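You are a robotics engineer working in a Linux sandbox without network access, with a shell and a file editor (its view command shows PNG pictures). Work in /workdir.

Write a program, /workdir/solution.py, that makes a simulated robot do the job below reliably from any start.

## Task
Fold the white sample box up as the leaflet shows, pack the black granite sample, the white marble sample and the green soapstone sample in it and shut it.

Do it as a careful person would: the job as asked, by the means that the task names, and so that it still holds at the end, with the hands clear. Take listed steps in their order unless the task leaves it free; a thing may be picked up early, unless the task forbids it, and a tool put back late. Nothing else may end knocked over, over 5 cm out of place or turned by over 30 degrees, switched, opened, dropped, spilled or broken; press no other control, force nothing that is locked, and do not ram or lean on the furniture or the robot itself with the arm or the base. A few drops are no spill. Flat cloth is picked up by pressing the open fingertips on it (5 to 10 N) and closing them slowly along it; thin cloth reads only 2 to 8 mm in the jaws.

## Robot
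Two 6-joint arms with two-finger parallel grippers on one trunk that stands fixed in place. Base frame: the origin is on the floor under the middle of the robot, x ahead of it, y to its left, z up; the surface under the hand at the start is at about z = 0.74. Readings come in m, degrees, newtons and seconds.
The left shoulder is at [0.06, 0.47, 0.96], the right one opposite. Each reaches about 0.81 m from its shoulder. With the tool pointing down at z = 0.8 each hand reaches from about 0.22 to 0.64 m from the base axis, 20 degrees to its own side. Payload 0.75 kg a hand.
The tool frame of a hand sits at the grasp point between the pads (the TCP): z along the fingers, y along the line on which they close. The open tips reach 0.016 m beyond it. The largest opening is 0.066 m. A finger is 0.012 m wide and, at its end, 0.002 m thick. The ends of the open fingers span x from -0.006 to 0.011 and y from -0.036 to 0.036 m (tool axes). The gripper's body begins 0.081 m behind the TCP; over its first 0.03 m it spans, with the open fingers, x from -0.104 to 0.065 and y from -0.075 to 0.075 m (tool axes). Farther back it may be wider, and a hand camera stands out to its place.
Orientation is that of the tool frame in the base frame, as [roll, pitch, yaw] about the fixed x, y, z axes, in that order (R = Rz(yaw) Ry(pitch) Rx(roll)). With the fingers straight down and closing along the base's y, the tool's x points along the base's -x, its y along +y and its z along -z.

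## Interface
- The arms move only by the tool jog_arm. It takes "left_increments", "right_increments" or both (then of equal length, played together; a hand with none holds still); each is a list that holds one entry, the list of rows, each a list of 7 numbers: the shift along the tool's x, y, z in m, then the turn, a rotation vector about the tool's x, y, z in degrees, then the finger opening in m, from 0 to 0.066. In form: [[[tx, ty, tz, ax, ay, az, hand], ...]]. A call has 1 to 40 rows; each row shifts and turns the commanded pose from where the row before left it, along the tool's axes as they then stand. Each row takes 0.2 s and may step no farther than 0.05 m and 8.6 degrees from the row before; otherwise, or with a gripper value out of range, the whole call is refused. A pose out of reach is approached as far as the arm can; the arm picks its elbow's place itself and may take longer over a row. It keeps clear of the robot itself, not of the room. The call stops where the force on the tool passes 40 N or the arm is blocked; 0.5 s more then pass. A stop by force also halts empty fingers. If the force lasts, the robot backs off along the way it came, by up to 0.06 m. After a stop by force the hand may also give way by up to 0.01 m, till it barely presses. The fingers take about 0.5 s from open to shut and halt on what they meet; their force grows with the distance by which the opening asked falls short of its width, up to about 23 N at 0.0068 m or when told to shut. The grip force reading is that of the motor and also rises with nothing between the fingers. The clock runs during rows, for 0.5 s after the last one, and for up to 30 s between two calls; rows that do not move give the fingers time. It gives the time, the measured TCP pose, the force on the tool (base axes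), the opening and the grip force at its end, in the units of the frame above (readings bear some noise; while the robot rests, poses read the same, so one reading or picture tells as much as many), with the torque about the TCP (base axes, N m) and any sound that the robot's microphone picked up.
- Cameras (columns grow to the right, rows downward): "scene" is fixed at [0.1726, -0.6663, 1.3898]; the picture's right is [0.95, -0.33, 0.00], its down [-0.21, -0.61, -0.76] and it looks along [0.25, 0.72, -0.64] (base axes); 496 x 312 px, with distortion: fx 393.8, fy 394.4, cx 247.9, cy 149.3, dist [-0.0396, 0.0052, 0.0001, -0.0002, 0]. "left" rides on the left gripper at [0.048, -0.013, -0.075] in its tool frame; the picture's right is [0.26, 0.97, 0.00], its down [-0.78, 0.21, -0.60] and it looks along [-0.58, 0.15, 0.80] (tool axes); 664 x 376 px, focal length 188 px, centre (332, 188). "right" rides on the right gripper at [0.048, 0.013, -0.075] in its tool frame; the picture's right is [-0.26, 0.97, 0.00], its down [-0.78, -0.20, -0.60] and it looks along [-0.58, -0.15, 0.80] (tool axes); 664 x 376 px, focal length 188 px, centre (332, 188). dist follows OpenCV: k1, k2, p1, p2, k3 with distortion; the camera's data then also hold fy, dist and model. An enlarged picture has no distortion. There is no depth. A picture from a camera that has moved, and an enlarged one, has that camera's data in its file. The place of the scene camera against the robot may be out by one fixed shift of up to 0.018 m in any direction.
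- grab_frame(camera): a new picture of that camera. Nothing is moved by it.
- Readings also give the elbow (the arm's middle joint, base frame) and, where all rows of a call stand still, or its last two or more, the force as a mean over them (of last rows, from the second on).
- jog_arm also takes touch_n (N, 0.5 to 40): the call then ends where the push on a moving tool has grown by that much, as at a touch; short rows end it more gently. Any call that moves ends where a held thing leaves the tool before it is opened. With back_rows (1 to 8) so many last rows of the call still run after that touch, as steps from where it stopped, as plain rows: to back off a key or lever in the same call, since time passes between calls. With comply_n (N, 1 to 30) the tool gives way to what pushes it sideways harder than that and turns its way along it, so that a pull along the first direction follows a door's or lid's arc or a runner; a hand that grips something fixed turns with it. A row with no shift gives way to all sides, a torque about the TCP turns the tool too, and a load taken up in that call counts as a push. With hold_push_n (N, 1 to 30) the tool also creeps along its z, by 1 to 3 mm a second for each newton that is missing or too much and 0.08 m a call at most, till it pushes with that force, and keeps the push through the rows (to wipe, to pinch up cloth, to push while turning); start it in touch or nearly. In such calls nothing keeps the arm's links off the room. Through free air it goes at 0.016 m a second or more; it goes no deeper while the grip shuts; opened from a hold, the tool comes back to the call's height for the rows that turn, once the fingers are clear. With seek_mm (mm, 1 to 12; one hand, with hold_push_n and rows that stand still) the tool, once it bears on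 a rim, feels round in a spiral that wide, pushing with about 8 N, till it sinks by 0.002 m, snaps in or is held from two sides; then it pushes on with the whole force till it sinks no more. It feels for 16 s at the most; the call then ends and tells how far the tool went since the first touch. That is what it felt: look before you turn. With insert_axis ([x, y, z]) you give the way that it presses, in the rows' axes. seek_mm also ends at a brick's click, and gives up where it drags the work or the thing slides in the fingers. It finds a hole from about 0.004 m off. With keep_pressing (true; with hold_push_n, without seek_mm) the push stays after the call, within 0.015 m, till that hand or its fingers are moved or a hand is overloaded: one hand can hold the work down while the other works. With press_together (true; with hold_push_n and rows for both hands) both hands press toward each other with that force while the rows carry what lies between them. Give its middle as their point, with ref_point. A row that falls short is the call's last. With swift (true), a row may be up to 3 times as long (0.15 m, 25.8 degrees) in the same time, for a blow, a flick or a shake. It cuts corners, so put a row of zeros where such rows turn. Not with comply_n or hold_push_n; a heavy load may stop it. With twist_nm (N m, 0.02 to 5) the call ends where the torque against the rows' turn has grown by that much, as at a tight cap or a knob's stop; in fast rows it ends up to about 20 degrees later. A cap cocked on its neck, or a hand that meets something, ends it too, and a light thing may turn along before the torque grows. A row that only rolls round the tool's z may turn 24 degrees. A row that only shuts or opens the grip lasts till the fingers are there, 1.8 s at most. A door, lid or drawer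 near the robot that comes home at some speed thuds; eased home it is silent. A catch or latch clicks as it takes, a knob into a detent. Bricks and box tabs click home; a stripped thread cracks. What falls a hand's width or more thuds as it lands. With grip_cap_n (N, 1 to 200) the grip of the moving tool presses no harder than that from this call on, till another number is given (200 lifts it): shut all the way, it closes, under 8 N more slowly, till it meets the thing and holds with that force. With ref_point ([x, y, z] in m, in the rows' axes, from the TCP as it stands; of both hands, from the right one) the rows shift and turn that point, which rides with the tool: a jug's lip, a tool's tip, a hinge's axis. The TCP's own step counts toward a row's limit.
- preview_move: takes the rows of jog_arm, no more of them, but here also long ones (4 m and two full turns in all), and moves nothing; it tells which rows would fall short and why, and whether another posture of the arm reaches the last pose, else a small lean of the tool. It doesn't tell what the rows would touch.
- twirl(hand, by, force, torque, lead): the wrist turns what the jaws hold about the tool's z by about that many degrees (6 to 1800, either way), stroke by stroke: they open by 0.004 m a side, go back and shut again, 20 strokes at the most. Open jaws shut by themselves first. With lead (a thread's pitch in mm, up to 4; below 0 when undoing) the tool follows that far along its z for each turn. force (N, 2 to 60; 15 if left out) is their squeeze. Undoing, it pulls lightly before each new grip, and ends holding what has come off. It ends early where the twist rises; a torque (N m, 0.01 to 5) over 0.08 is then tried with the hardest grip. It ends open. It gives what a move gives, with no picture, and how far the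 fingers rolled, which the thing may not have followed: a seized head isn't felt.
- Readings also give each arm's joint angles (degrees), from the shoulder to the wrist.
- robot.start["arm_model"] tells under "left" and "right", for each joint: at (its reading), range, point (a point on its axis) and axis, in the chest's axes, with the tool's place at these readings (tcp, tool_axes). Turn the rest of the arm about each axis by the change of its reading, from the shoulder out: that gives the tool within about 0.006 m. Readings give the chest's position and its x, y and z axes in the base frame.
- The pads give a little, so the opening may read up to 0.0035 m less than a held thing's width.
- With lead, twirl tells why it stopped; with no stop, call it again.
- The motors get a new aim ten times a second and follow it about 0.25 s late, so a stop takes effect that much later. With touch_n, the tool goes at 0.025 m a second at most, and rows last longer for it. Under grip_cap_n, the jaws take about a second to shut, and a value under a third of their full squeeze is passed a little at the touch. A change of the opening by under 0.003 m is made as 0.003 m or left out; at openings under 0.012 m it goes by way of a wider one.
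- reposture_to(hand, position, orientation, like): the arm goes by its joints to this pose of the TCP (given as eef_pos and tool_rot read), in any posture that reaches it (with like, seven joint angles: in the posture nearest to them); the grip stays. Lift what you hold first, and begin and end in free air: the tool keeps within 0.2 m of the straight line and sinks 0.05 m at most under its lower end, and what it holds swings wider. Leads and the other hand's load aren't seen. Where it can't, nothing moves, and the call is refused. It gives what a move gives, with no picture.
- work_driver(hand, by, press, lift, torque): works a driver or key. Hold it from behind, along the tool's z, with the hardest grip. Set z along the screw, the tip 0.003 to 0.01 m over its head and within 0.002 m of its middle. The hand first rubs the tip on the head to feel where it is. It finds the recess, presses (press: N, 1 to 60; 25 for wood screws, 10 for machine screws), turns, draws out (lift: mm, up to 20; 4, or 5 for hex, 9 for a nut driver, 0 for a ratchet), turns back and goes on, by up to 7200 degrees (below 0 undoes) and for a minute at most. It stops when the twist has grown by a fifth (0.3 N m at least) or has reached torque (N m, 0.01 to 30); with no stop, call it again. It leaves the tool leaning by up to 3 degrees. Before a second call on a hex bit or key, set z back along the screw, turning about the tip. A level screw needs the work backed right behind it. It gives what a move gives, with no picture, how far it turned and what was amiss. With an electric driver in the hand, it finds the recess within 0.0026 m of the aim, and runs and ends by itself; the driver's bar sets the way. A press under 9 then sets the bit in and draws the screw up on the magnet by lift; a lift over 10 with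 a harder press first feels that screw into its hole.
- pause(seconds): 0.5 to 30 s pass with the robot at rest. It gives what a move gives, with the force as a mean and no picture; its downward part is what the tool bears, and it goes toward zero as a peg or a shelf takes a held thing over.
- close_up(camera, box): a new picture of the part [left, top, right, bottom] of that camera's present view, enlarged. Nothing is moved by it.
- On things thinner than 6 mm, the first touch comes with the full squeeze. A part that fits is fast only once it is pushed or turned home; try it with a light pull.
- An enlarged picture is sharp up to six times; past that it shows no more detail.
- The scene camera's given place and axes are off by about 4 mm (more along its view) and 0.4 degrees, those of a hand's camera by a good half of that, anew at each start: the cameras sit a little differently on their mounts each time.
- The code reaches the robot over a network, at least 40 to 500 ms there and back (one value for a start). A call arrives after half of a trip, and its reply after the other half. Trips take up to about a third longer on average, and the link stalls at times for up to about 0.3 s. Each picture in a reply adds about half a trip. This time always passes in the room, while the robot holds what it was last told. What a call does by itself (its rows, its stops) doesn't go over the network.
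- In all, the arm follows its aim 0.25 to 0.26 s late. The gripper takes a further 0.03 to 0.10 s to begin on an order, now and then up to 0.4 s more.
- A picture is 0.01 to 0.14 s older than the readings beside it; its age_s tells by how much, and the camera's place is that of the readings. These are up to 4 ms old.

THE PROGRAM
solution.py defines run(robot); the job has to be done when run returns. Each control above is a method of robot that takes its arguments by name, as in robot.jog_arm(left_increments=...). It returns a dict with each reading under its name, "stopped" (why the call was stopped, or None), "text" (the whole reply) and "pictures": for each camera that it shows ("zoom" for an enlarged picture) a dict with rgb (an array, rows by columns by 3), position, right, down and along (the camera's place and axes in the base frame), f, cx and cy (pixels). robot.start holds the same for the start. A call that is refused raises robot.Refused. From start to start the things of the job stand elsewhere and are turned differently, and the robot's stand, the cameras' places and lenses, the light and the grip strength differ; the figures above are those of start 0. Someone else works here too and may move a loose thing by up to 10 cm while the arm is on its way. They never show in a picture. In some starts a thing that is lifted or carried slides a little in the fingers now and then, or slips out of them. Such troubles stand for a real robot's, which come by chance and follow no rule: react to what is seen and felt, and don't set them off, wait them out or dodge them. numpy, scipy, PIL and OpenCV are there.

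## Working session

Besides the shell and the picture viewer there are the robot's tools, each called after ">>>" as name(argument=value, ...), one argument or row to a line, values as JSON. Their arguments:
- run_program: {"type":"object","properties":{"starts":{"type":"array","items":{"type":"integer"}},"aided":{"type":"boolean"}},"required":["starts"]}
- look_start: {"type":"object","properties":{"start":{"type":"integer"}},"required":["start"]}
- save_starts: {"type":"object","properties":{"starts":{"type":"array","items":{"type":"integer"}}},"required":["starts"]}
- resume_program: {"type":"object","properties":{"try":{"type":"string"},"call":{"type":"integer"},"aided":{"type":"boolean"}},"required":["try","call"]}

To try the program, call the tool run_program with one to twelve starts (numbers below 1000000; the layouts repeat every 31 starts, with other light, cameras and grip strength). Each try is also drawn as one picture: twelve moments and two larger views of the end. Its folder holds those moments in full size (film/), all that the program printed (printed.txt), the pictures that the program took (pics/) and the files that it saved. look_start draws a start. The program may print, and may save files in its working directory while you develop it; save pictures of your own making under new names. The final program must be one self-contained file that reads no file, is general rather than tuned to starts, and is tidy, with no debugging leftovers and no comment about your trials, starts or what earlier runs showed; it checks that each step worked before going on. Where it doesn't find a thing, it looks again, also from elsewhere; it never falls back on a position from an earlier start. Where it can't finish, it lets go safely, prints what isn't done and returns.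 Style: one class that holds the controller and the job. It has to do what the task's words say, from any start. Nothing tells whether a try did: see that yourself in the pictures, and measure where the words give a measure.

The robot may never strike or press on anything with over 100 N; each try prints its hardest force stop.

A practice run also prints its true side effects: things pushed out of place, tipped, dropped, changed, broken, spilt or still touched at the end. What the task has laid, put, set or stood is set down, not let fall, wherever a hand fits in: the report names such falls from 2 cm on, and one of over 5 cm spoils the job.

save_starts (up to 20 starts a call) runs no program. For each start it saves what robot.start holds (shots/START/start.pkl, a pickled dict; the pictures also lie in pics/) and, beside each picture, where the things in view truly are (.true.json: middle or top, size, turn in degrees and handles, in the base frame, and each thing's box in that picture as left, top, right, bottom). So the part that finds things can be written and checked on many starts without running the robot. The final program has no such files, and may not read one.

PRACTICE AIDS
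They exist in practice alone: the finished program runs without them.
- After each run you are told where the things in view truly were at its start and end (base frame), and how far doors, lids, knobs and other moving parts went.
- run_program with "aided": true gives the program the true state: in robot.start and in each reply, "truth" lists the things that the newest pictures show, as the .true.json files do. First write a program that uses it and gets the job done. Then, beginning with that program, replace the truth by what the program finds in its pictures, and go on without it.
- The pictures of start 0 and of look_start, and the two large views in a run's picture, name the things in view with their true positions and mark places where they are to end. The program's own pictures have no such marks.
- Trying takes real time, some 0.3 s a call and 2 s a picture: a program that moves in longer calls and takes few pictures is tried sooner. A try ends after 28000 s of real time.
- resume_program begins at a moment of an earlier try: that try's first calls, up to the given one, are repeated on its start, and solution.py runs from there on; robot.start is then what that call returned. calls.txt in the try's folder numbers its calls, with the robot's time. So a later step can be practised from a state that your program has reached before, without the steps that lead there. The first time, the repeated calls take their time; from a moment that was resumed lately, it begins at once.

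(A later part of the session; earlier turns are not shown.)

>>> run_program(
  starts=[0,26,2,15],
  aided=true,
)

```text
start 0: the program ran to its end; ended at 713 s after 260 calls; force stops 2, the hardest at 43 N; side effects: none; picture: runs/048_start0/film.png
truly, at the start (base frame, m): white sample box middle [0.371, 0.058, 0.741], turned -141.0 degrees; black granite sample middle [0.372, 0.325, 0.749], turned -87.0 degrees; white sample box inside top [0.372, 0.057, 0.743], turned -141.0 degrees; white marble sample middle [0.488, 0.417, 0.749], turned -115.0 degrees; green soapstone sample middle [0.522, -0.314, 0.749], turned -177.0 degrees; white sample box right back ear middle [0.326, -0.099, 0.741], turned to 0.0 degrees (shut 90.0, open 0.0); white sample box back wall middle [0.431, -0.015, 0.741], turned to -0.0 degrees (shut 90.0, open 0.0); white sample box right side middle [0.267, -0.026, 0.741], turned to 0.0 degrees (shut 90.0, open 0.0); white sample box right lid wing middle [0.392, -0.164, 0.741], turned to 0.0 degrees (shut 90.0, open 0.0); white sample box lid middle [0.487, -0.084, 0.741], turned to -0.0 degrees (shut 90.0, open 0.0); white sample box right front ear middle [0.206, 0.049, 0.741], turned to -0.0 degrees (shut 90.0, open 0.0); white sample box front wall middle [0.312, 0.132, 0.741], turned to -0.0 degrees (shut 90.0, open 0.0); white sample box left front ear middle [0.414, 0.218, 0.741], turned to -0.0 degrees (shut 90.0, open 0.0); white sample box wall top middle [0.295, 0.152, 0.741], turned to -0.0 degrees (shut 90.0, open 0.0); white sample box left back ear middle [0.534, 0.07, 0.741], turned to 0.0 degrees (shut 90.0, open 0.0); white sample box left side middle [0.475, 0.143, 0.741], turned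 to 0.0 degrees (shut 90.0, open 0.0)
truly, at the end (base frame, m): white sample box middle [0.407, 0.049, 0.742], turned 173.0 degrees; white sample box inside top [0.407, 0.047, 0.743], turned 173.0 degrees; green soapstone sample middle [0.522, -0.314, 0.749], turned -177.0 degrees; white sample box lid flap middle [0.375, -0.217, 0.741], turned to 0.0 degrees (shut 90.0, open 0.0); white sample box right front ear middle [0.333, 0.126, 0.764], turned to 89.6 degrees (shut 90.0, open 0.0); white sample box wall top middle [0.415, 0.117, 0.787], turned to 80.7 degrees (shut 90.0, open 0.0); white sample box lid middle [0.385, -0.133, 0.742], turned to -0.0 degrees (shut 90.0, open 0.0); white sample box front wall middle [0.416, 0.12, 0.764], turned to 89.4 degrees (shut 90.0, open 0.0); white sample box inner wall middle [0.415, 0.113, 0.766], turned to 98.3 degrees (shut 90.0, open 0.0); white sample box right lid wing middle [0.262, -0.121, 0.742], turned to 0.0 degrees (shut 90.0, open 0.0); white sample box left lid wing middle [0.508, -0.151, 0.742], turned to 0.0 degrees (shut 90.0, open 0.0); white sample box right side middle [0.296, 0.062, 0.764], turned to 89.3 degrees (shut 90.0, open 0.0); white sample box back wall middle [0.396, -0.045, 0.742], turned to -0.0 degrees (shut 90.0, open 0.0); white sample box right back ear middle [0.313, -0.008, 0.764], turned to 92.5 degrees (shut 90.0, open 0.0); white sample box left back ear middle [0.485, -0.029, 0.764], turned to 91.8 degrees (shut 90.0, open 0.0); white sample box left side middle [0.518, 0.035, 0.764], turned to 88.7 degrees (shut 90.0, open 0.0)
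truly, parts that move: white sample box right back ear turns from 90 (shut) to 0 (open) degrees: 0 at the start, -52.7 to 172 on the way, 92.5 at the end; white sample box back wall turns from 90 (shut) to 0 (open) degrees: -0 at the start, -0 to 0.1 on the way, -0 at the end; white sample box right side turns from 90 (shut) to 0 (open) degrees: 0 at the start, 0 to 152.8 on the way, 89.3 at the end; white sample box right lid wing turns from 90 (shut) to 0 (open) degrees: 0 at the start, 0 to 0 on the way, 0 at the end; white sample box lid turns from 90 (shut) to 0 (open) degrees: -0 at the start, -0 to -0 on the way, -0 at the end; white sample box right front ear turns from 90 (shut) to 0 (open) degrees: -0 at the start, -52.7 to 158.5 on the way, 89.6 at the end; white sample box front wall turns from 90 (shut) to 0 (open) degrees: -0 at the start, -0.1 to 92.1 on the way, 89.4 at the end; white sample box left front ear turns from 90 (shut) to 0 (open) degrees: -0 at the start, -34.7 to 155.3 on the way, 89.6 at the end
FIX 77 [-9.4 -4.1 -1. ] {'front earR': 23}
FIX 88 [-4.4 -1.  -0.7] {'back earR': 23}
FIX 223 [-4.5  1.2 -0.2] {'inner': -9}
FIX 228 [-5.  -0.2 -0.3] {'top': 9}
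Not done: fold the wings and the flap, pack the samples, shut the lid (the hands have no room to work on the box).

start 26: the program ran to its end; ended at 755 s after 287 calls; force stops 1, the hardest at 43 N; side effects: none; picture: runs/048_start26/film.png
truly, at the start (base frame, m): white sample box middle [0.445, 0.015, 0.741], turned 162.0 degrees; black granite sample middle [0.326, 0.271, 0.749], turned -24.0 degrees; white sample box inside top [0.444, 0.013, 0.743], turned 162.0 degrees; white marble sample middle [0.517, 0.353, 0.749], turned 175.0 degrees; green soapstone sample middle [0.361, -0.307, 0.749], turned -71.0 degrees; white sample box right front ear middle [0.348, 0.149, 0.741], turned to -0.0 degrees (shut 90.0, open 0.0); white sample box right back ear middle [0.288, -0.032, 0.741], turned to 0.0 degrees (shut 90.0, open 0.0); white sample box back wall middle [0.415, -0.075, 0.741], turned to -0.0 degrees (shut 90.0, open 0.0); white sample box right lid wing middle [0.268, -0.122, 0.741], turned to 0.0 degrees (shut 90.0, open 0.0); white sample box lid middle [0.387, -0.159, 0.741], turned to -0.0 degrees (shut 90.0, open 0.0); white sample box inner wall middle [0.491, 0.153, 0.741], turned to 0.0 degrees (shut 90.0, open 0.0); white sample box wall top middle [0.483, 0.129, 0.741], turned to -0.0 degrees (shut 90.0, open 0.0); white sample box front wall middle [0.475, 0.104, 0.741], turned to -0.0 degrees (shut 90.0, open 0.0); white sample box right side middle [0.317, 0.057, 0.741], turned to 0.0 degrees (shut 90.0, open 0.0); white sample box lid flap middle [0.36, -0.239, 0.741], turned to 0.0 degrees (shut 90.0, open 0.0); white sample box left lid wing middle [0.503, -0.201, 0.741], turned to 0.0 degrees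 (shut 90.0, open 0.0)
truly, at the end (base frame, m): white sample box middle [0.421, 0.049, 0.741], turned 152.0 degrees; black granite sample middle [0.326, 0.271, 0.749], turned -24.0 degrees; white sample box inside top [0.421, 0.047, 0.743], turned 152.0 degrees; white marble sample middle [0.517, 0.353, 0.749], turned 175.0 degrees; green soapstone sample middle [0.361, -0.307, 0.749], turned -71.0 degrees; white sample box lid flap middle [0.297, -0.188, 0.742], turned to 0.0 degrees (shut 90.0, open 0.0); white sample box left lid wing middle [0.445, -0.173, 0.742], turned to 0.1 degrees (shut 90.0, open 0.0); white sample box lid middle [0.336, -0.113, 0.741], turned to 0.0 degrees (shut 90.0, open 0.0); white sample box right side middle [0.323, 0.101, 0.764], turned to 89.4 degrees (shut 90.0, open 0.0); white sample box wall top middle [0.453, 0.11, 0.788], turned to 70.2 degrees (shut 90.0, open 0.0); white sample box front wall middle [0.455, 0.112, 0.764], turned to 89.6 degrees (shut 90.0, open 0.0); white sample box inner wall middle [0.451, 0.106, 0.767], turned to 106.7 degrees (shut 90.0, open 0.0); white sample box right lid wing middle [0.225, -0.058, 0.742], turned to 0.0 degrees (shut 90.0, open 0.0); white sample box right back ear middle [0.314, 0.029, 0.764], turned to 91.9 degrees (shut 90.0, open 0.0); white sample box left back ear middle [0.466, -0.051, 0.764], turned to 91.3 degrees (shut 90.0, open 0.0); white sample box back wall middle [0.378, -0.035, 0.741], turned to -0.0 degrees (shut 90.0, open 0.0)
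truly, parts that move: white sample box right front ear turns from 90 (shut) to 0 (open) degrees: -0 at the start, -72.8 to 99.7 on the way, 89.6 at the end; white sample box right back ear turns from 90 (shut) to 0 (open) degrees: 0 at the start, -72.8 to 172 on the way, 91.9 at the end; white sample box back wall turns from 90 (shut) to 0 (open) degrees: -0 at the start, -0.2 to 0.2 on the way, -0 at the end; white sample box right lid wing turns from 90 (shut) to 0 (open) degrees: 0 at the start, 0 to 0 on the way, 0 at the end; white sample box lid turns from 90 (shut) to 0 (open) degrees: -0 at the start, -0.3 to -0 on the way, 0 at the end; white sample box inner wall turns from 90 (shut) to 0 (open) degrees: 0 at the start, -0.1 to 107.6 on the way, 106.7 at the end; white sample box wall top turns from 90 (shut) to 0 (open) degrees: -0 at the start, -0 to 97.5 on the way, 70.2 at the end; white sample box front wall turns from 90 (shut) to 0 (open) degrees: -0 at the start, -0.1 to 92.9 on the way, 89.6 at the end
FIX 77 [ 6.4 -1.1  0.1] {'back earL': -26}
FIX 206 [ 4.6 -0.7 -0.4] {'top': 26}
FIX 218 [ 4.5 -1.4 -0.5] {'sideR': -17}
FIX 250 [ 5.1 -0.7 -0.1] {'front': 52, 'top': -69, 'inner': -91, 'sideR': -17}
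Not done: lock the front wall, fold the wings and the flap, pack the samples, shut the lid (the hands have no room to work on the box).

start 2: the program ran to its end; ended at 734 s after 293 calls; force stops 2, the hardest at 43 N; side effects: none; picture: runs/048_start2/film.png
truly, at the start (base frame, m): white sample box middle [0.309, -0.001, 0.741], turned 21.0 degrees; black granite sample middle [0.498, 0.301, 0.749], turned 74.0 degrees; white sample box inside top [0.308, 0.001, 0.743], turned 21.0 degrees; white marble sample middle [0.339, 0.364, 0.749], turned -108.0 degrees; green soapstone sample middle [0.312, -0.403, 0.749], turned -26.0 degrees; white sample box right lid wing middle [0.356, 0.218, 0.741], turned to 0.0 degrees (shut 90.0, open 0.0); white sample box right back ear middle [0.399, 0.135, 0.741], turned to 0.0 degrees (shut 90.0, open 0.0); white sample box lid middle [0.242, 0.17, 0.741], turned to -0.0 degrees (shut 90.0, open 0.0); white sample box back wall middle [0.274, 0.087, 0.741], turned to -0.0 degrees (shut 90.0, open 0.0); white sample box front wall middle [0.343, -0.089, 0.741], turned to -0.0 degrees (shut 90.0, open 0.0); white sample box left front ear middle [0.219, -0.14, 0.741], turned to -0.0 degrees (shut 90.0, open 0.0); white sample box lid flap middle [0.211, 0.249, 0.741], turned to 0.0 degrees (shut 90.0, open 0.0); white sample box wall top middle [0.352, -0.113, 0.741], turned to -0.0 degrees (shut 90.0, open 0.0); white sample box right side middle [0.434, 0.048, 0.741], turned to 0.0 degrees (shut 90.0, open 0.0); white sample box inner wall middle [0.362, -0.136, 0.741], turned to -0.0 degrees (shut 90.0, open 0.0); white sample box left side middle [0.184, -0.05, 0.741], turned to 0.0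 degrees (shut 90.0, open 0.0)
truly, at the end (base frame, m): white sample box middle [0.412, -0.036, 0.742], turned 9.0 degrees; black granite sample middle [0.498, 0.301, 0.749], turned 74.0 degrees; white sample box inside top [0.412, -0.035, 0.743], turned 9.0 degrees; white marble sample middle [0.339, 0.364, 0.749], turned -108.0 degrees; green soapstone sample middle [0.312, -0.403, 0.749], turned -26.0 degrees; white sample box lid flap middle [0.369, 0.228, 0.742], turned to 0.0 degrees (shut 90.0, open 0.0); white sample box left front ear middle [0.341, -0.117, 0.765], turned to 89.5 degrees (shut 90.0, open 0.0); white sample box lid middle [0.383, 0.145, 0.742], turned to 0.0 degrees (shut 90.0, open 0.0); white sample box wall top middle [0.424, -0.104, 0.788], turned to 70.6 degrees (shut 90.0, open 0.0); white sample box left lid wing middle [0.26, 0.127, 0.742], turned to 0.0 degrees (shut 90.0, open 0.0); white sample box front wall middle [0.424, -0.107, 0.764], turned to 89.4 degrees (shut 90.0, open 0.0); white sample box inner wall middle [0.423, -0.099, 0.767], turned to 104.7 degrees (shut 90.0, open 0.0); white sample box right lid wing middle [0.504, 0.168, 0.742], turned to 0.0 degrees (shut 90.0, open 0.0); white sample box left side middle [0.302, -0.055, 0.764], turned to 88.2 degrees (shut 90.0, open 0.0); white sample box right front ear middle [0.505, -0.09, 0.764], turned to 89.6 degrees (shut 90.0, open 0.0); white sample box back wall middle [0.397, 0.057, 0.742], turned to -0.0 degrees (shut 90.0, open 0.0)
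truly, parts that move: white sample box right lid wing turns from 90 (shut) to 0 (open) degrees: 0 at the start, 0 to 0 on the way, 0 at the end; white sample box right back ear turns from 90 (shut) to 0 (open) degrees: 0 at the start, -78.9 to 172 on the way, 89.7 at the end; white sample box lid turns from 90 (shut) to 0 (open) degrees: -0 at the start, -0.1 to 0.1 on the way, 0 at the end; white sample box back wall turns from 90 (shut) to 0 (open) degrees: -0 at the start, -0.2 to 0.5 on the way, -0 at the end; white sample box front wall turns from 90 (shut) to 0 (open) degrees: -0 at the start, -0.1 to 90.6 on the way, 89.4 at the end; white sample box left front ear turns from 90 (shut) to 0 (open) degrees: -0 at the start, -50.3 to 159.1 on the way, 89.5 at the end; white sample box lid flap turns from 90 (shut) to 0 (open) degrees: 0 at the start, 0 to 0 on the way, 0 at the end; white sample box wall top turns from 90 (shut) to 0 (open) degrees: -0 at the start, -0 to 97.8 on the way, 70.6 at the end
FIX 100 [ -4.7 -10.3  -0.7] {'sideR': -26, 'front earL': 22, 'back earL': 22}
FIX 200 [ 2.  -5.2 -0.2] {'front': -14, 'top': 18}
FIX 245 [ 0.5 -0.8 -1. ] {'top': 18, 'inner': -18}
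FIX 255 [ 0.3 -0.1 -0.8] {'top': 18, 'inner': -17}
FIX 265 [ 0.3 -1.  -1.3] {'top': 18, 'inner': -17}
FIX 275 [ 0.9 -1.4 -1.2] {'top': 18, 'inner': -16}
FIX 285 [ 0.4 -3.5 -0.3] {'top': 18, 'inner': -16}
Not done: lock the front wall, fold the wings and the flap, pack the samples, shut the lid (failed to click the tabs home).

start 15: the program ran to its end; ended at 783 s after 281 calls; force stops 2, the hardest at 41 N; side effects: none; picture: runs/048_start15/film.png
truly, at the start (base frame, m): white sample box middle [0.426, 0.088, 0.741], turned -168.0 degrees; black granite sample middle [0.504, 0.406, 0.749], turned -175.0 degrees; white sample box inside top [0.426, 0.087, 0.743], turned -168.0 degrees; white marble sample middle [0.539, 0.273, 0.749], turned 96.0 degrees; green soapstone sample middle [0.402, -0.325, 0.749], turned -14.0 degrees; white sample box right back ear middle [0.314, -0.031, 0.741], turned to 0.0 degrees (shut 90.0, open 0.0); white sample box inner wall middle [0.396, 0.231, 0.741], turned to 0.0 degrees (shut 90.0, open 0.0); white sample box wall top middle [0.401, 0.206, 0.741], turned to -0.0 degrees (shut 90.0, open 0.0); white sample box right lid wing middle [0.343, -0.119, 0.741], turned to 0.0 degrees (shut 90.0, open 0.0); white sample box front wall middle [0.407, 0.181, 0.741], turned to -0.0 degrees (shut 90.0, open 0.0); white sample box right front ear middle [0.275, 0.155, 0.741], turned to -0.0 degrees (shut 90.0, open 0.0); white sample box right side middle [0.295, 0.061, 0.741], turned to 0.0 degrees (shut 90.0, open 0.0); white sample box back wall middle [0.445, -0.004, 0.741], turned to -0.0 degrees (shut 90.0, open 0.0); white sample box lid middle [0.464, -0.091, 0.741], turned to -0.0 degrees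 (shut 90.0, open 0.0); white sample box left front ear middle [0.537, 0.211, 0.741], turned to -0.0 degrees (shut 90.0, open 0.0); white sample box lid flap middle [0.481, -0.174, 0.741], turned to 0.0 degrees (shut 90.0, open 0.0)
truly, at the end (base frame, m): white sample box middle [0.41, 0.052, 0.742], turned 165.0 degrees; black granite sample middle [0.504, 0.406, 0.749], turned -175.0 degrees; white sample box inside top [0.409, 0.05, 0.743], turned 165.0 degrees; white marble sample middle [0.556, 0.276, 0.749], turned 109.0 degrees; green soapstone sample middle [0.402, -0.325, 0.749], turned -14.0 degrees; white sample box lid flap middle [0.342, -0.207, 0.742], turned to 0.0 degrees (shut 90.0, open 0.0); white sample box wall top middle [0.427, 0.118, 0.787], turned to 83.9 degrees (shut 90.0, open 0.0); white sample box lid middle [0.363, -0.125, 0.741], turned to 0.0 degrees (shut 90.0, open 0.0); white sample box front wall middle [0.428, 0.121, 0.764], turned to 89.4 degrees (shut 90.0, open 0.0); white sample box inner wall middle [0.426, 0.114, 0.765], turned to 95.1 degrees (shut 90.0, open 0.0); white sample box left lid wing middle [0.482, -0.16, 0.742], turned to 0.0 degrees (shut 90.0, open 0.0); white sample box right side middle [0.302, 0.08, 0.764], turned to 89.4 degrees (shut 90.0, open 0.0); white sample box right lid wing middle [0.243, -0.097, 0.742], turned to 0.3 degrees (shut 90.0, open 0.0); white sample box back wall middle [0.386, -0.039, 0.742], turned to -0.0 degrees (shut 90.0, open 0.0); white sample box left back ear middle [0.476, -0.035, 0.764], turned to 92.3 degrees (shut 90.0, open 0.0); white sample box right back ear middle [0.309, 0.009, 0.764], turned to 92.4 degrees (shut 90.0, open 0.0)
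truly, parts that move: white sample box right back ear turns from 90 (shut) to 0 (open) degrees: 0 at the start, -66.5 to 172 on the way, 92.4 at the end; white sample box inner wall turns from 90 (shut) to 0 (open) degrees: 0 at the start, 0 to 101 on the way, 95.1 at the end; white sample box wall top turns from 90 (shut) to 0 (open) degrees: -0 at the start, -0 to 97.7 on the way, 83.9 at the end; white sample box right lid wing turns from 90 (shut) to 0 (open) degrees: 0 at the start, 0 to 0.3 on the way, 0.3 at the end; white sample box front wall turns from 90 (shut) to 0 (open) degrees: -0 at the start, -0.1 to 92.1 on the way, 89.4 at the end; white sample box right front ear turns from 90 (shut) to 0 (open) degrees: -0 at the start, -66.6 to 162.1 on the way, 89.6 at the end; white sample box right side turns from 90 (shut) to 0 (open) degrees: 0 at the start, 0 to 158.5 on the way, 89.4 at the end; white sample box back wall turns from 90 (shut) to 0 (open) degrees: -0 at the start, -0.3 to 0.3 on the way, -0 at the end
FIX 202 [ 0.7 -3.2  0.3] {'top': 9}
FIX 233 [-1.  -3.1  0.4] {'front': -164, 'top': -81, 'inner': -91, 'front earL': -9}
Not done: fold the wings and the flap, pack the samples, shut the lid (the hands have no room to work on the box).
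```

```bash
cd /workdir; cat tools/lg.sh; grep -E "^==|choose|^  station|UPSET|FIX|!!|seen|found" runs/048_start0/log.txt | cut -c1-190 | sed 's/  */ /g' | head -150
```

```text
#!/bin/bash
# compact log: lg.sh run[_startS] [from] [to]
r=$1; [[ $r == *_* ]] && d=/workdir/runs/$(printf %03d ${r%_*})_start${r#*_} || d=$(ls -d /workdir/runs/$(printf %03d $r)_* | head -1)
sed -E 's/^([0-9]+) t[0-9]+ [a-zA-Z_]+:[0-9]+ (move|drive)?/\1/; s/\{.*//; s/ \(the readings.*//; s/the force on the tool passed its limit/F/' $d/log.txt | awk -v a=${2:-0} -v b=${3:-99999} '$1+0>0{n=$1+0} n>=a&&n<=b' | grep -E "=|choose|roll|!!|TROUB|LOST|box |drive|#" | sed 's/  */ /g' | cut -c1-150
 seen 366/371 v1 [ 2.5 -4.6 -2.2] {}
 seen 200/202 v1 [-6.8 0.3 -0.3] {}
 found [362.2 58.3 218.4] {}
 seen 328/336 v2 [-7.1 -0.4 -0.5] {}
 found [365.9 57.6 218.5] {}
 seen 350/359 v3 [-5.8 -0.1 -0.5] {}
 found [361.2 57.9 218.5] {}
 seen 358/358 v4 [-5.7 0.3 -0.4] {}
 found [367.3 58.3 218.6] {}
 seen 363/366 v5 [-3.7 0.1 -0.1] {}
 seen 114/114 v6 [-3.7 -0.1 -0.1] {}
== fold the sideL 0
 choose left (0, 0, 1, 0) room 10.7 [25. 40. 3.] [-3.7 -4.6 -8.1]
 seen 146/146 v7 [-4.9 0.3 -0. ] {}
 choose left (0, 0, 1, 0) room 16.0 [24.4 41. 3. ] [-3.7 -4.6 -8.1]
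 seen 133/133 v8 [-5.3 0.6 0. ] {}
 found [364.7 60.6 219.3] {'sideL': np.int64(81), 'front earL': np.int64(-35), 'back earL': np.float64(-33.5)}
 seen 204/226 v9 [-4.2 0.3 -0.6] {}
== place the box 0
 station [365.8 59.3 219.4] [365.8 59.3 219.4] 1.98 1.98
== fold the sideR 0
 choose right (25, 0, -1, 0) room 10.6 [-25. -40. 3.] [ 4.1 1.8 -8.9]
 seen 137/137 v10 [-4.5 0.8 -0.5] {}
 choose right (25, -9, -1, 0) room 10.6 [-25.6 -40.1 3. ] [ 4.1 1.8 -8.9]
 seen 128/128 v11 [-4.1 0.7 -0.3] {}
70 t176 raise_panel:2005 hook R tip 69,20,21 miss 1,-1,11 F -8,-1,3 g21.2 sideR=152.8 front earR=-52.7 back earR=-52.7 box 372,59,220 !! stopped in row 4 (right hand): the force on the tool 
UPSET a move was stopped
 found [387.9 71.7 219.7] {'sideR': np.float64(102.0), 'sideL': np.int64(78), 'front earL': np.float64(-30.5), 'back earL': np.float64(-33.5)}
 seen 211/273 v12 [-9.4 -4.1 -1. ] {'front earR': 23}
FIX [-9.4 -4.1 -1. ] {'front earR': 23}
== place the box 0
 station [383.6 70.9 219. ] [400. 50. 173.] 2.52 2.73
 choose right (0, -27, -1, 0) room 21.0 False False
 seen 68/72 v13 [-4.1 0.2 -0.4] {'back earR': 23}
 found [400. 49. 173.4] {}
 seen 307/337 v14 [-4.4 -1. -0.7] {'back earR': 23}
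FIX [-4.4 -1. -0.7] {'back earR': 23}
== fold the front earR 0
 choose left [ 3.5 4.4 -8.3 3.5] room 9.4 [-35. 30. 3.] [ 0.5 -4. -9.1]
 seen 44/52 v15 [-7. -1.2 -0.8] {}
 found [398. 47.8 173.5] {'sideR': np.float64(76.5), 'front earR': np.int64(82)}
 seen 284/295 v16 [-6.9 -1.3 -0.7] {}
== fold the front earL 0
 choose left [-2.3 1.8 -9.6 4. ] room 11.1 [35. 30. 3.] [-1.5 -4.2 -8.9]
 seen 61/82 v17 [-5.2 -0.6 -1. ] {}
 found [399.8 47.4 173. ] {'sideL': np.int64(81), 'front earL': np.int64(79)}
 seen 199/219 v18 [-5.8 -0.8 -1. ] {}
== fold the back earL 0
 choose right [-3.8 -2.5 -8.9 4.8] room 1.3 [ 35. -30. 3.] [-4.3 1.5 -8.9]
 seen 47/53 v19 [-4.5 0. -0.6] {}
 found [401.5 51. 173.4] {'sideL': np.float64(61.5), 'back earL': 92}
 seen 195/225 v20 [-4.6 0.7 -0.7] {}
== fold the back earR 0
 choose right [ 2.1 0.2 -9.8 15.1] room 1.4 [-35. -30. 3.] [ 1.8 2.3 -9.6]
 seen 79/83 v21 [-3.6 -0.2 -0.6] {}
 found [402.4 49.8 173.7] {'sideR': np.int64(66), 'back earR': 92}
 seen 215/258 v22 [-3.9 -0.7 -0.6] {}
== fold the inner 0
 choose left (0, 8, 1, 0) room 6.4 [ 0. 20. 3.] [ 2.6 -5.6 -7.9]
 seen 69/82 v23 [-5.4 -0.3 -0.6] {}
163 t450 raise_panel:2003 pinch L tip 2,-135,23 miss -2,-6,4 F -7,7,-2 g59.4 top=2.2 inner=9.4 !! stopped in row 2 (left hand): the force on the tool passed its limit at 43 N (the readings a
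 found [402.6 50.7 173.1] {'top': 3, 'inner': np.int64(6)}
 seen 288/358 v24 [-5.6 0.5 -0.8] {'inner': -3}
 choose left (0, 0, 1, 0) room 7.2 [ 0. 20. 3.] [ 0.7 -5.8 -8.1]
 seen 59/59 v25 [-5.9 -0.8 -0.8] {}
 found [402.1 52.2 173.2] {'front': np.int64(31), 'top': 20, 'inner': 20}
 seen 250/343 v26 [-5.7 -0.1 -0.7] {'front': -3, 'top': 7, 'sideL': 3}
== tuck the inner wall down 0
 station [401.3 50.9 173.3] [401.3 50.9 173.3] 2.84 2.84
 choose left (20, -18, 1, 0) room 11.8 False False
 seen 101/132 v27 [-3.9 0.2 -1. ] {'top': 6, 'inner': -3}
 choose right (0, -27, 1, 0) room 9.8 False False
 seen 78/115 v28 [-3.9 -1.1 -0.4] {'top': 6, 'inner': -3}
 choose left (-20, 0, 1) room 14.5 False False
 seen 65/76 v29 [-5.9 -0.9 -0.7] {'top': 6, 'inner': -3, 'front earR': -5}
 found [403.1 49.1 172.8] {'front': 89, 'top': np.float64(76.5), 'inner': 99, 'sideR': 88, 'sideL': 88}
 seen 171/231 v30 [-5.4 -0.8 0.1] {}
== click the tabs home 0
 choose left [ 0. 0. -10.] room 49.8 False False
 seen 43/70 v31 [-5.4 -3. -0.1] {}
220 t594 <lambda>:2034 press_tabs L tip 1,-69,49 miss 1,-2,1 F 2,-2,11 g0.0 top=80.7 inner=98.3 box 407,49,173 !! heard: click, click
 found [402.6 49. 173.2] {'front': np.float64(91.0), 'top': 89, 'inner': 89}
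 seen 186/317 v32 [-4.5 1.2 -0.2] {'front': 4, 'top': 8, 'inner': -9}
FIX [-4.5 1.2 -0.2] {'inner': -9}
== place the box 0
 station [402.5 50.2 172.8] [460. 50. 173.] 4.70 5.70
 choose left (0, -27, -1, 0) room 15.8 False False
 seen 78/267 v33 [-3.2 3.2 0. ] {'front': 4, 'top': 7, 'back earR': -4, 'front earL': -3}
 found [403.5 52.2 172.5] {}
 seen 192/245 v34 [-5. -0.2 -0.3] {'front': 4, 'top': 9}
FIX [-5. -0.2 -0.3] {'top': 9}
 choose left (0, -27, -1, 0) room 15.7 False False
 seen 95/197 v35 [-4.2 -0.3 -0.4] {'front earL': -3}
 found [404. 52.8 172.4] {}
 seen 202/245 v36 [-5. -0.3 -0.3] {'front': 4}
 choose left (0, -27, -1, 0) room 15.7 False False
 seen 98/193 v37 [-4.5 -0.4 -0.3] {'front earL': -3}
 found [403. 51.7 172.7] {}
 seen 201/244 v38 [-5.1 -0.4 -0.2] {'front': 4}
 choose left (0, -27, -1, 0) room 15.7 False False
 seen 93/192 v39 [-4.5 -0.5 -0.4] {'front earR': -3, 'front earL': -3}
 found [402.9 52.6 172.7] {}
 seen 203/248 v40 [-5. -0.4 -0.2] {'front': 5}
 choose left (0, -27, -1, 0) room 15.7 False False
 seen 85/201 v41 [-8.4 -0. 0.7] {'front': 8, 'top': -3, 'inner': -5, 'front earR': -9}
 found [402. 53.6 172.7] {}
 seen 201/245 v42 [-5.2 -0.3 -0.2] {'front': 5}
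 choose left (0, -27, -1, 0) room 15.7 False False
 seen 87/187 v43 [-4. -0.8 -0.4] {'front earR': -10, 'front earL': -3}
 found [401.8 51.7 172.8] {}
 seen 204/247 v44 [-5.4 -0.4 -0.2] {'front': 6}
 choose left (0, -27, -1, 0) room 15.7 False False
 seen 90/201 v45 [-8.5 0.1 0.7] {'front': 9, 'top': -4, 'inner': -5, 'front earR': -9}
 found [402.6 53.6 172.7] {}
 seen 202/244 v46 [-5.3 -0.3 -0.2] {'front': 6}
```

```bash
cd /workdir; cat src/20_see.py
```

```text
    # ---------------------------------------------------------------- the model of the box

    @staticmethod
    def model_edges(spacing=4 * MM):
        """Points on the blank's cut edges: panel number, place, outward direction, and whether wood lies beyond."""
        found = []

        def add(name, a, b, outward, wide):
            count = max(1, int(np.linalg.norm(b - a) / spacing))
            for share in (np.arange(count) + 0.5) / count:
                found.append((NAMES.index(name), *(a + share * (b - a)), 0, *outward, 0, wide))

        for name, (_, _, _, outline, uncut) in PANELS.items():
            corners = np.array(outline) * MM
            following = np.roll(corners, -1, 0)
            sense = np.sign(np.sum(corners[:, 0] * following[:, 1] - corners[:, 1] * following[:, 0]))
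            for k, (a, b) in enumerate(zip(corners, following)):
                if k not in uncut:
                    along = unit(b - a)
                    slit = name in ("front", "back") or ("ear" in name and k == 4)
                    add(name, a, b, sense * np.array([along[1], -along[0]]), not slit)
        for s in (1, -1):
            for y, outward in ((SLOT[2], 1), (SLOT[3], -1)):
                add("base", np.array([s * SLOT[0], y]) * MM, np.array([s * SLOT[1], y]) * MM, (0, outward), False)
        found = np.array(found)
        return found[:, 0].astype(int), found[:, 1:4], found[:, 4:7], found[:, 7] > 0

    def box(self):
        """The frame of the box: the middle of its base, on the table."""
        x, y, yaw = self.state[BOX_AT:BOX_AT + 3]
        return frame(turn(EZ * yaw), (x, y, TABLE))

    def fold(self, name):
        return self.state[FOLD_AT + NAMES.index(name)] / DEG

    def panel_poses(self, folds=None):
        """For each panel, the pose that takes the flat blank's coordinates to the room. folds overrides angles."""
        poses = {}
        for name, (parent, pivot, axis, _, _) in PANELS.items():
            if parent is None:
                poses[name] = self.box()
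            else:
                angle = (folds or {}).get(name, self.fold(name))
                axes, pivot = turn(np.r_[axis, 0] * angle * DEG), np.r_[np.array(pivot) * MM, CARD / 2]
                poses[name] = poses[parent] @ frame(axes, pivot - axes @ pivot)
        return poses

    def doubt(self, index, spread, value=None):
        """Forgets what is known of one estimated quantity."""
        self.cov[index], self.cov[:, index] = 0, 0
        self.cov[index, index] = spread ** 2
        if value is not None:
            self.state[index] = value

    def doubt_box(self, shift, yaw):
        for k, spread in enumerate((shift, shift, yaw)):
            self.cov[BOX_AT + k, BOX_AT + k] += spread ** 2

    def expect(self, name, angle, spread):
        self.doubt(FOLD_AT + NAMES.index(name), spread * DEG, angle * DEG)

    # ---------------------------------------------------------------- the cameras

    def take(self, hand):
        """A new picture from a hand's camera."""
        return self.prepare(hand, self.robot.grab_frame(camera=hand)["pictures"][hand])

    @staticmethod
    def tints(picture):
        """For each pixel: its colour as a share of the picture's bright level, how warm it is and how green."""
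        rgb = cv2.GaussianBlur(picture["rgb"].astype("f4"), (0, 0), 0.7) + 3
        red, green, blue = np.log(rgb).transpose(2, 0, 1)
        return rgb / np.percentile(rgb.max(2), 90), red - blue, green - (red + blue) / 2

    def wood_tint(self, picture):
        """How warm and how green the table top looks to one camera."""
        rgb, warmth, greenness = self.tints(picture)
        lit = rgb.max(2) > 0.6
        level = np.percentile(warmth[lit], 85)
        return level, np.median(greenness[lit & (np.abs(warmth - level) < 0.04)])

    def prepare(self, hand, picture):
        """A picture with the channels that the searches use. Those that tell a material run from -1 to 1."""
        rgb, warmth, greenness = self.tints(picture)
        value, blue, grey = rgb.max(2), rgb[..., 2], rgb.mean(2)
        cool = np.clip((self.wood[hand][0] - 0.2 - warmth) / 0.08, -1, 1)
        green = np.minimum(cool, (greenness - self.wood[hand][1] - 0.03) / 0.03).clip(-1, 1)
        groove = 1 - blue / cv2.morphologyEx(blue, cv2.MORPH_CLOSE, np.ones((9, 9), "u1"))
        lit = np.clip((cv2.morphologyEx(value, cv2.MORPH_CLOSE, np.ones((7, 7), "u1")) - 0.28) / 0.1, 0, 1)
        pale = np.minimum.reduce([cool, -green, (value - 0.6) / 0.08]).clip(-1, 1)
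        veins = cv2.blur(np.abs(grey / cv2.medianBlur(grey, 5) - 1).clip(0, 0.05), (5, 5))
        view = dict(hand=hand, joints=self.joints[hand].copy(), gap=self.opening(hand),
                    focal=picture["f"], centre=np.array([picture["cx"], picture["cy"]]) - 0.5,
                    blue=blue, grey=grey, warmth=warmth, cool=cool, dark=cv2.dilate(1 - lit, np.ones((7, 7), "u1")) > 0.9,
                    card=np.minimum.reduce([cool, np.where(value < 0.7, -green, 1), (0.22 - groove) / 0.06]).clip(-1, 1) * lit,
                    black=np.minimum.reduce([cool, -green, (0.6 - value) / 0.08]).clip(-1, 1), green=green,
                    white=pale, veined=np.minimum(cool, 2 * veins / np.median(veins[value > 0.6]) - 4.5).clip(-0.5, 1))
        robot = self.cover(view, self.robot_solids(), 6) & (value < 0.62) & (cool > -1)
        view["robot"] = cv2.dilate(robot.view("u1"), np.ones((5, 5), "u1")) > 0
        return view

    def mount(self, hand):
        own = self.state[ARM_AT[hand]:]
        shift, axes = MOUNT[hand]
        return frame(turn(np.array(axes) * DEG) @ turn(own[9:12]), np.array(shift) * MM + own[6:9])

    def camera(self, view):
        """The camera's pose, and its twist (velocity at the origin, rate of turn) for each estimated quantity."""
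        twists = np.zeros((STATE_SIZE, 6))

        def spin(index, axes, point):
            twists[index:index + len(axes)] = np.c_[np.cross(point, axes), axes]

        hand, shake = view["hand"], self.state[SHAKE_AT:SHAKE_AT + 6]
        at = ARM_AT[hand]
        tool, points, axes = self.true_chain(hand, view["joints"])
        tool = frame(turn(shake[3:]) @ tool[:3, :3], tool[:3, 3] + shake[:3])
        pose = tool @ self.mount(hand)
        spin(at, axes, points)
        twists[at + 6:at + 9, :3] = tool[:3, :3].T
        spin(at + 9, pose[:3, :3].T, pose[:3, 3])
        twists[at + 12:at + 15, :3] = twists[SHAKE_AT:SHAKE_AT + 3, :3] = np.eye(3)
        spin(SHAKE_AT + 3, np.eye(3), tool[:3, 3])
        return pose, twists

    @staticmethod
    def project(view, pose, points):
        """Pixels and depths of points."""
        local = (np.asarray(points) - pose[:3, 3]) @ pose[:3, :3]
        flat = local[..., :2] / np.maximum(local[..., 2:], 5 * MM)
        return flat * view["focal"] + view["centre"], local[..., 2]

    def across(self, view, pose, points, along, outward):
        """Pixels of edge points, the edge's outward normal in the picture, and how a shift in the room moves it."""
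        pixels, depth = self.project(view, pose, points)
        slope = np.stack([self.project(view, pose, points + 1e-4 * e)[0] - pixels for e in np.eye(3)], -1) / 1e-4
        tangent = unit(np.einsum("nij,nj->ni", slope, along))
        normal = np.c_[tangent[:, 1], -tangent[:, 0]]
        normal *= np.sign(np.einsum("ni,nij,nj->n", normal, slope, outward))[:, None]
        size = np.array(view["grey"].shape[::-1])
        inside = (depth > 0.02) & (pixels > 3).all(1) & (pixels < size - 4).all(1)
        return pixels, normal, np.einsum("ni,nij->nj", normal, slope), inside

    def hidden(self, eye, points, poses):
        """Which points lie behind a panel, as seen from the eye."""
        behind = np.zeros(len(points), bool)
        for name, pose in poses.items():
            back = np.linalg.inv(pose)
            start, ends = carry(back, eye) - EZ * CARD / 2, carry(back, points) - EZ * CARD / 2
            crossing = (start[2] * ends[:, 2] < 0) & (np.abs(ends[:, 2]) > 0.6 * CARD)
            hit = start[:2] + (ends[crossing, :2] - start[:2]) * (start[2] / (start[2] - ends[crossing, 2:]))
            behind[crossing] |= self.outside_by(name, hit) < 2 * MM
        return behind

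    @staticmethod
    def outside_by(name, points):
        """How far points in a panel's plane lie outside its convex outline; below zero inside."""
        corners = cv2.convexHull(np.array(PANELS[name][3], "f4"))[:, 0] * MM
        along = unit(np.roll(corners, -1, 0) - corners)
        normals = np.c_[along[:, 1], -along[:, 0]]
        return (points @ normals.T - np.sum(corners * normals, 1)).max(-1)

    def box_points(self, view, folds=None, visible_only=True):
        """The cut edges on the faces that the camera sees: pixels, normals, derivatives by the state, and which show."""
        owner, flat, outward, _ = self.edges
        pose, twists = self.camera(view)
        poses = self.panel_poses(folds)
        stack = np.array([poses[name] for name in NAMES])
        axes, origin = stack[owner, :3, :3], stack[owner, :3, 3]
        points = np.einsum("nij,nj->ni", axes, flat + EZ * CARD / 2) + origin
        facing = np.sum(unit(pose[:3, 3] - points) * axes[:, :, 2], 1)
        points += axes[:, :, 2] * np.sign(facing)[:, None] * CARD / 2
        outward = np.einsum("nij,nj->ni", axes, outward)
        pixels, normal, slope, shows = self.across(view, pose, points, np.cross(outward, axes[:, :, 2]), outward)
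        shows &= np.abs(facing) > 0.12
        if visible_only:
            shows[shows] = ~self.hidden(pose[:3, 3], points[shows], poses)
        wrench = np.c_[slope, np.cross(points, slope)]
        jacobian = -wrench @ twists.T
        jacobian[:, BOX_AT:BOX_AT + 2] = slope[:, :2]
        jacobian[:, BOX_AT + 2] = wrench @ np.r_[np.cross(poses["base"][:3, 3], EZ), EZ]
        moves = np.eye(len(NAMES), dtype=bool)
        for k, name in enumerate(NAMES[1:], 1):
            parent, pivot, axis = PANELS[name][:3]
            moves[k] |= moves[NAMES.index(parent)]
            axis, pivot = poses[name][:3, :3] @ np.r_[axis, 0], carry(poses[name], np.r_[np.array(pivot) * MM, CARD / 2])
            jacobian[:, FOLD_AT + k] = wrench @ np.r_[np.cross(pivot, axis), axis]
        jacobian[:, FOLD_AT:] *= moves[owner]
        return pixels, normal, jacobian, shows

    def finger_points(self, view):
        """As box_points, for the outline of the two open fingertips in their own hand's picture."""
        hand = view["hand"]
        points, along, outward = [], [], []
        for s in (1, -1):
            near, far = np.array([9.0, s * 500 * view["gap"], 16]), np.array([-0.6, s * 500 * view["gap"], 16])
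            for a, b, out in ((near, far, EZ), (far, far + (-8.8, s * 2.4, -25), -EX),
                              (near + (0, s * 2.5, 0), near + (5.3, s * 12.6, -25), EX + s * EY)):
                for share in np.linspace(0.2, 0.8, 6):
                    points.append((a + share * (b - a)) * MM)
                    along.append(unit(b - a))
                    outward.append(out)
        points, pose = np.array(points), self.mount(hand)
        pixels, normal, slope, shows = self.across(view, pose, points, np.array(along), np.array(outward, float))
        jacobian = np.zeros((len(points), STATE_SIZE))
        at = ARM_AT[hand]
        jacobian[:, at + 6:at + 9] = -slope
        jacobian[:, at + 9:at + 12] = -np.cross(points - pose[:3, 3], slope) @ pose[:3, :3]
        return pixels, normal, jacobian, shows

    @staticmethod
    def strongest_step(image, mask, pixels, normal, reach, width, least):
        """Along each normal, where the image falls most steeply within reach: offsets, and which are clear."""
        pitch = 1.0 if reach.max() > 8 else 0.5
        offsets = np.arange(-np.ceil(reach.max()) - 3, np.ceil(reach.max()) + 3.01, pitch)
        grid = pixels[:, None] + normal[:, None] * offsets[None, :, None]
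        drop = sample(image, grid - normal[:, None] * width / 2) - sample(image, grid + normal[:, None] * width / 2)
        if mask is not None:
            drop *= sample(mask, grid) == 0
        peak = np.zeros_like(drop)
        peak[:, 1:-1] = drop[:, 1:-1] * ((drop[:, 1:-1] >= drop[:, :-2]) & (drop[:, 1:-1] >= drop[:, 2:]))
        peak *= np.abs(offsets) <= reach[:, None]
        best = np.clip((peak * np.exp(-0.5 * (offsets / reach[:, None]) ** 2)).argmax(1), 1, len(offsets) - 2)
        a, b, c = (drop[np.arange(len(best)), best + k] for k in (-1, 0, 1))
        clear = (peak[np.arange(len(best)), best] > least) & (a > 0) & (c > 0)
        return offsets[best] + pitch * np.clip(0.5 * (a - c) / (a - 2 * b + c - 1e-9), -1, 1), clear

    def adjust(self, view, model, measure, limits, guess=None):
        """Fits the estimate to the edges of a picture, from coarse to fine. Returns which show and which fit."""
        prior, cov = self.state.copy(), self.cov
        self.state = prior if guess is None else guess
        fitting = shows = None
        gain = np.zeros_like(cov)
        for limit in limits:
            pixels, normal, jacobian, shows = model(view)
            reach = np.clip(2.5 + 3 * np.sqrt(np.sum(jacobian @ cov * jacobian, 1)), 0, limit)
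            fitting = np.zeros(len(shows), bool)
            if not shows.any():
                break
            used = np.flatnonzero(shows)
            offset, clear = measure(view, used, pixels[used], normal[used], reach[used])
            used, offset = used[clear], offset[clear]
            jacobian, scale = jacobian[used], np.maximum(reach[used] / 4, 0.7)
            target = offset + jacobian @ (self.state - prior)
            error = offset / 2
            for _ in range(5):
                weight = 1 / (1 + (error / scale) ** 2) / np.maximum(scale, 1.0) ** 2
                information = jacobian.T @ (jacobian * weight[:, None])
                gain = np.linalg.solve(np.eye(STATE_SIZE) + cov @ information, cov)
                change = gain @ (jacobian.T @ (weight * target))
                error = target - jacobian @ change
            self.state = prior + change
            fitting[used] = np.abs(error) < 1.2
        if fitting.any():
            self.cov = (gain + gain.T) / 2
        return shows, fitting

    def measure_card(self, view, used, pixels, normal, reach):
        fine = self.strongest_step(view["blue"], view["masked"], pixels, normal, np.minimum(reach, 8), 1.0, 0.035)
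        if reach.max() <= 8:
            return fine
        offset, clear = self.strongest_step(-view["warmth"], view["masked"], pixels, normal, reach, 4.0, 0.16)
        return np.where(reach > 8, offset, fine[0]), np.where(reach > 8, clear & self.edges[3][used], fine[1])

    def measure_fingers(self, view, _, pixels, normal, reach):
        return self.strongest_step(-view["grey"], None, pixels, normal, reach, 1.0, 0.08)

    def observe(self, view, guess=None, widest=12):
        """Corrects the arm, the box and its folds by one picture. Returns which edge points show and which fit."""
        hand = view["hand"]
        for k in range(6):
            self.doubt(SHAKE_AT + k, 0.4 * MM if k < 3 else 0.12 * DEG, 0.0)
        travel = np.linalg.norm((view["joints"] - self.seen_at[hand]) * (1, 1, 1, 1, 1, 0.3))
        joints = np.arange(6) + ARM_AT[hand]
        self.cov[joints, joints] += (0.1 * DEG) ** 2 * min(travel, 1.5)
        self.seen_at[hand] = view["joints"]
        others = self.cover(view, self.stone_solids(), 2)
        view["masked"] = (view["dark"] | view["robot"] | others).astype("u1")
        limits = [limit for limit in (40, 28, 18, 12, 8, 5, 3, 3) if limit <= widest]
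        shows, fitting = self.adjust(view, self.box_points, self.measure_card, limits, guess)
        shows &= sample(view["masked"], self.box_points(view, visible_only=False)[0][None])[0] == 0
        return shows, fitting
```

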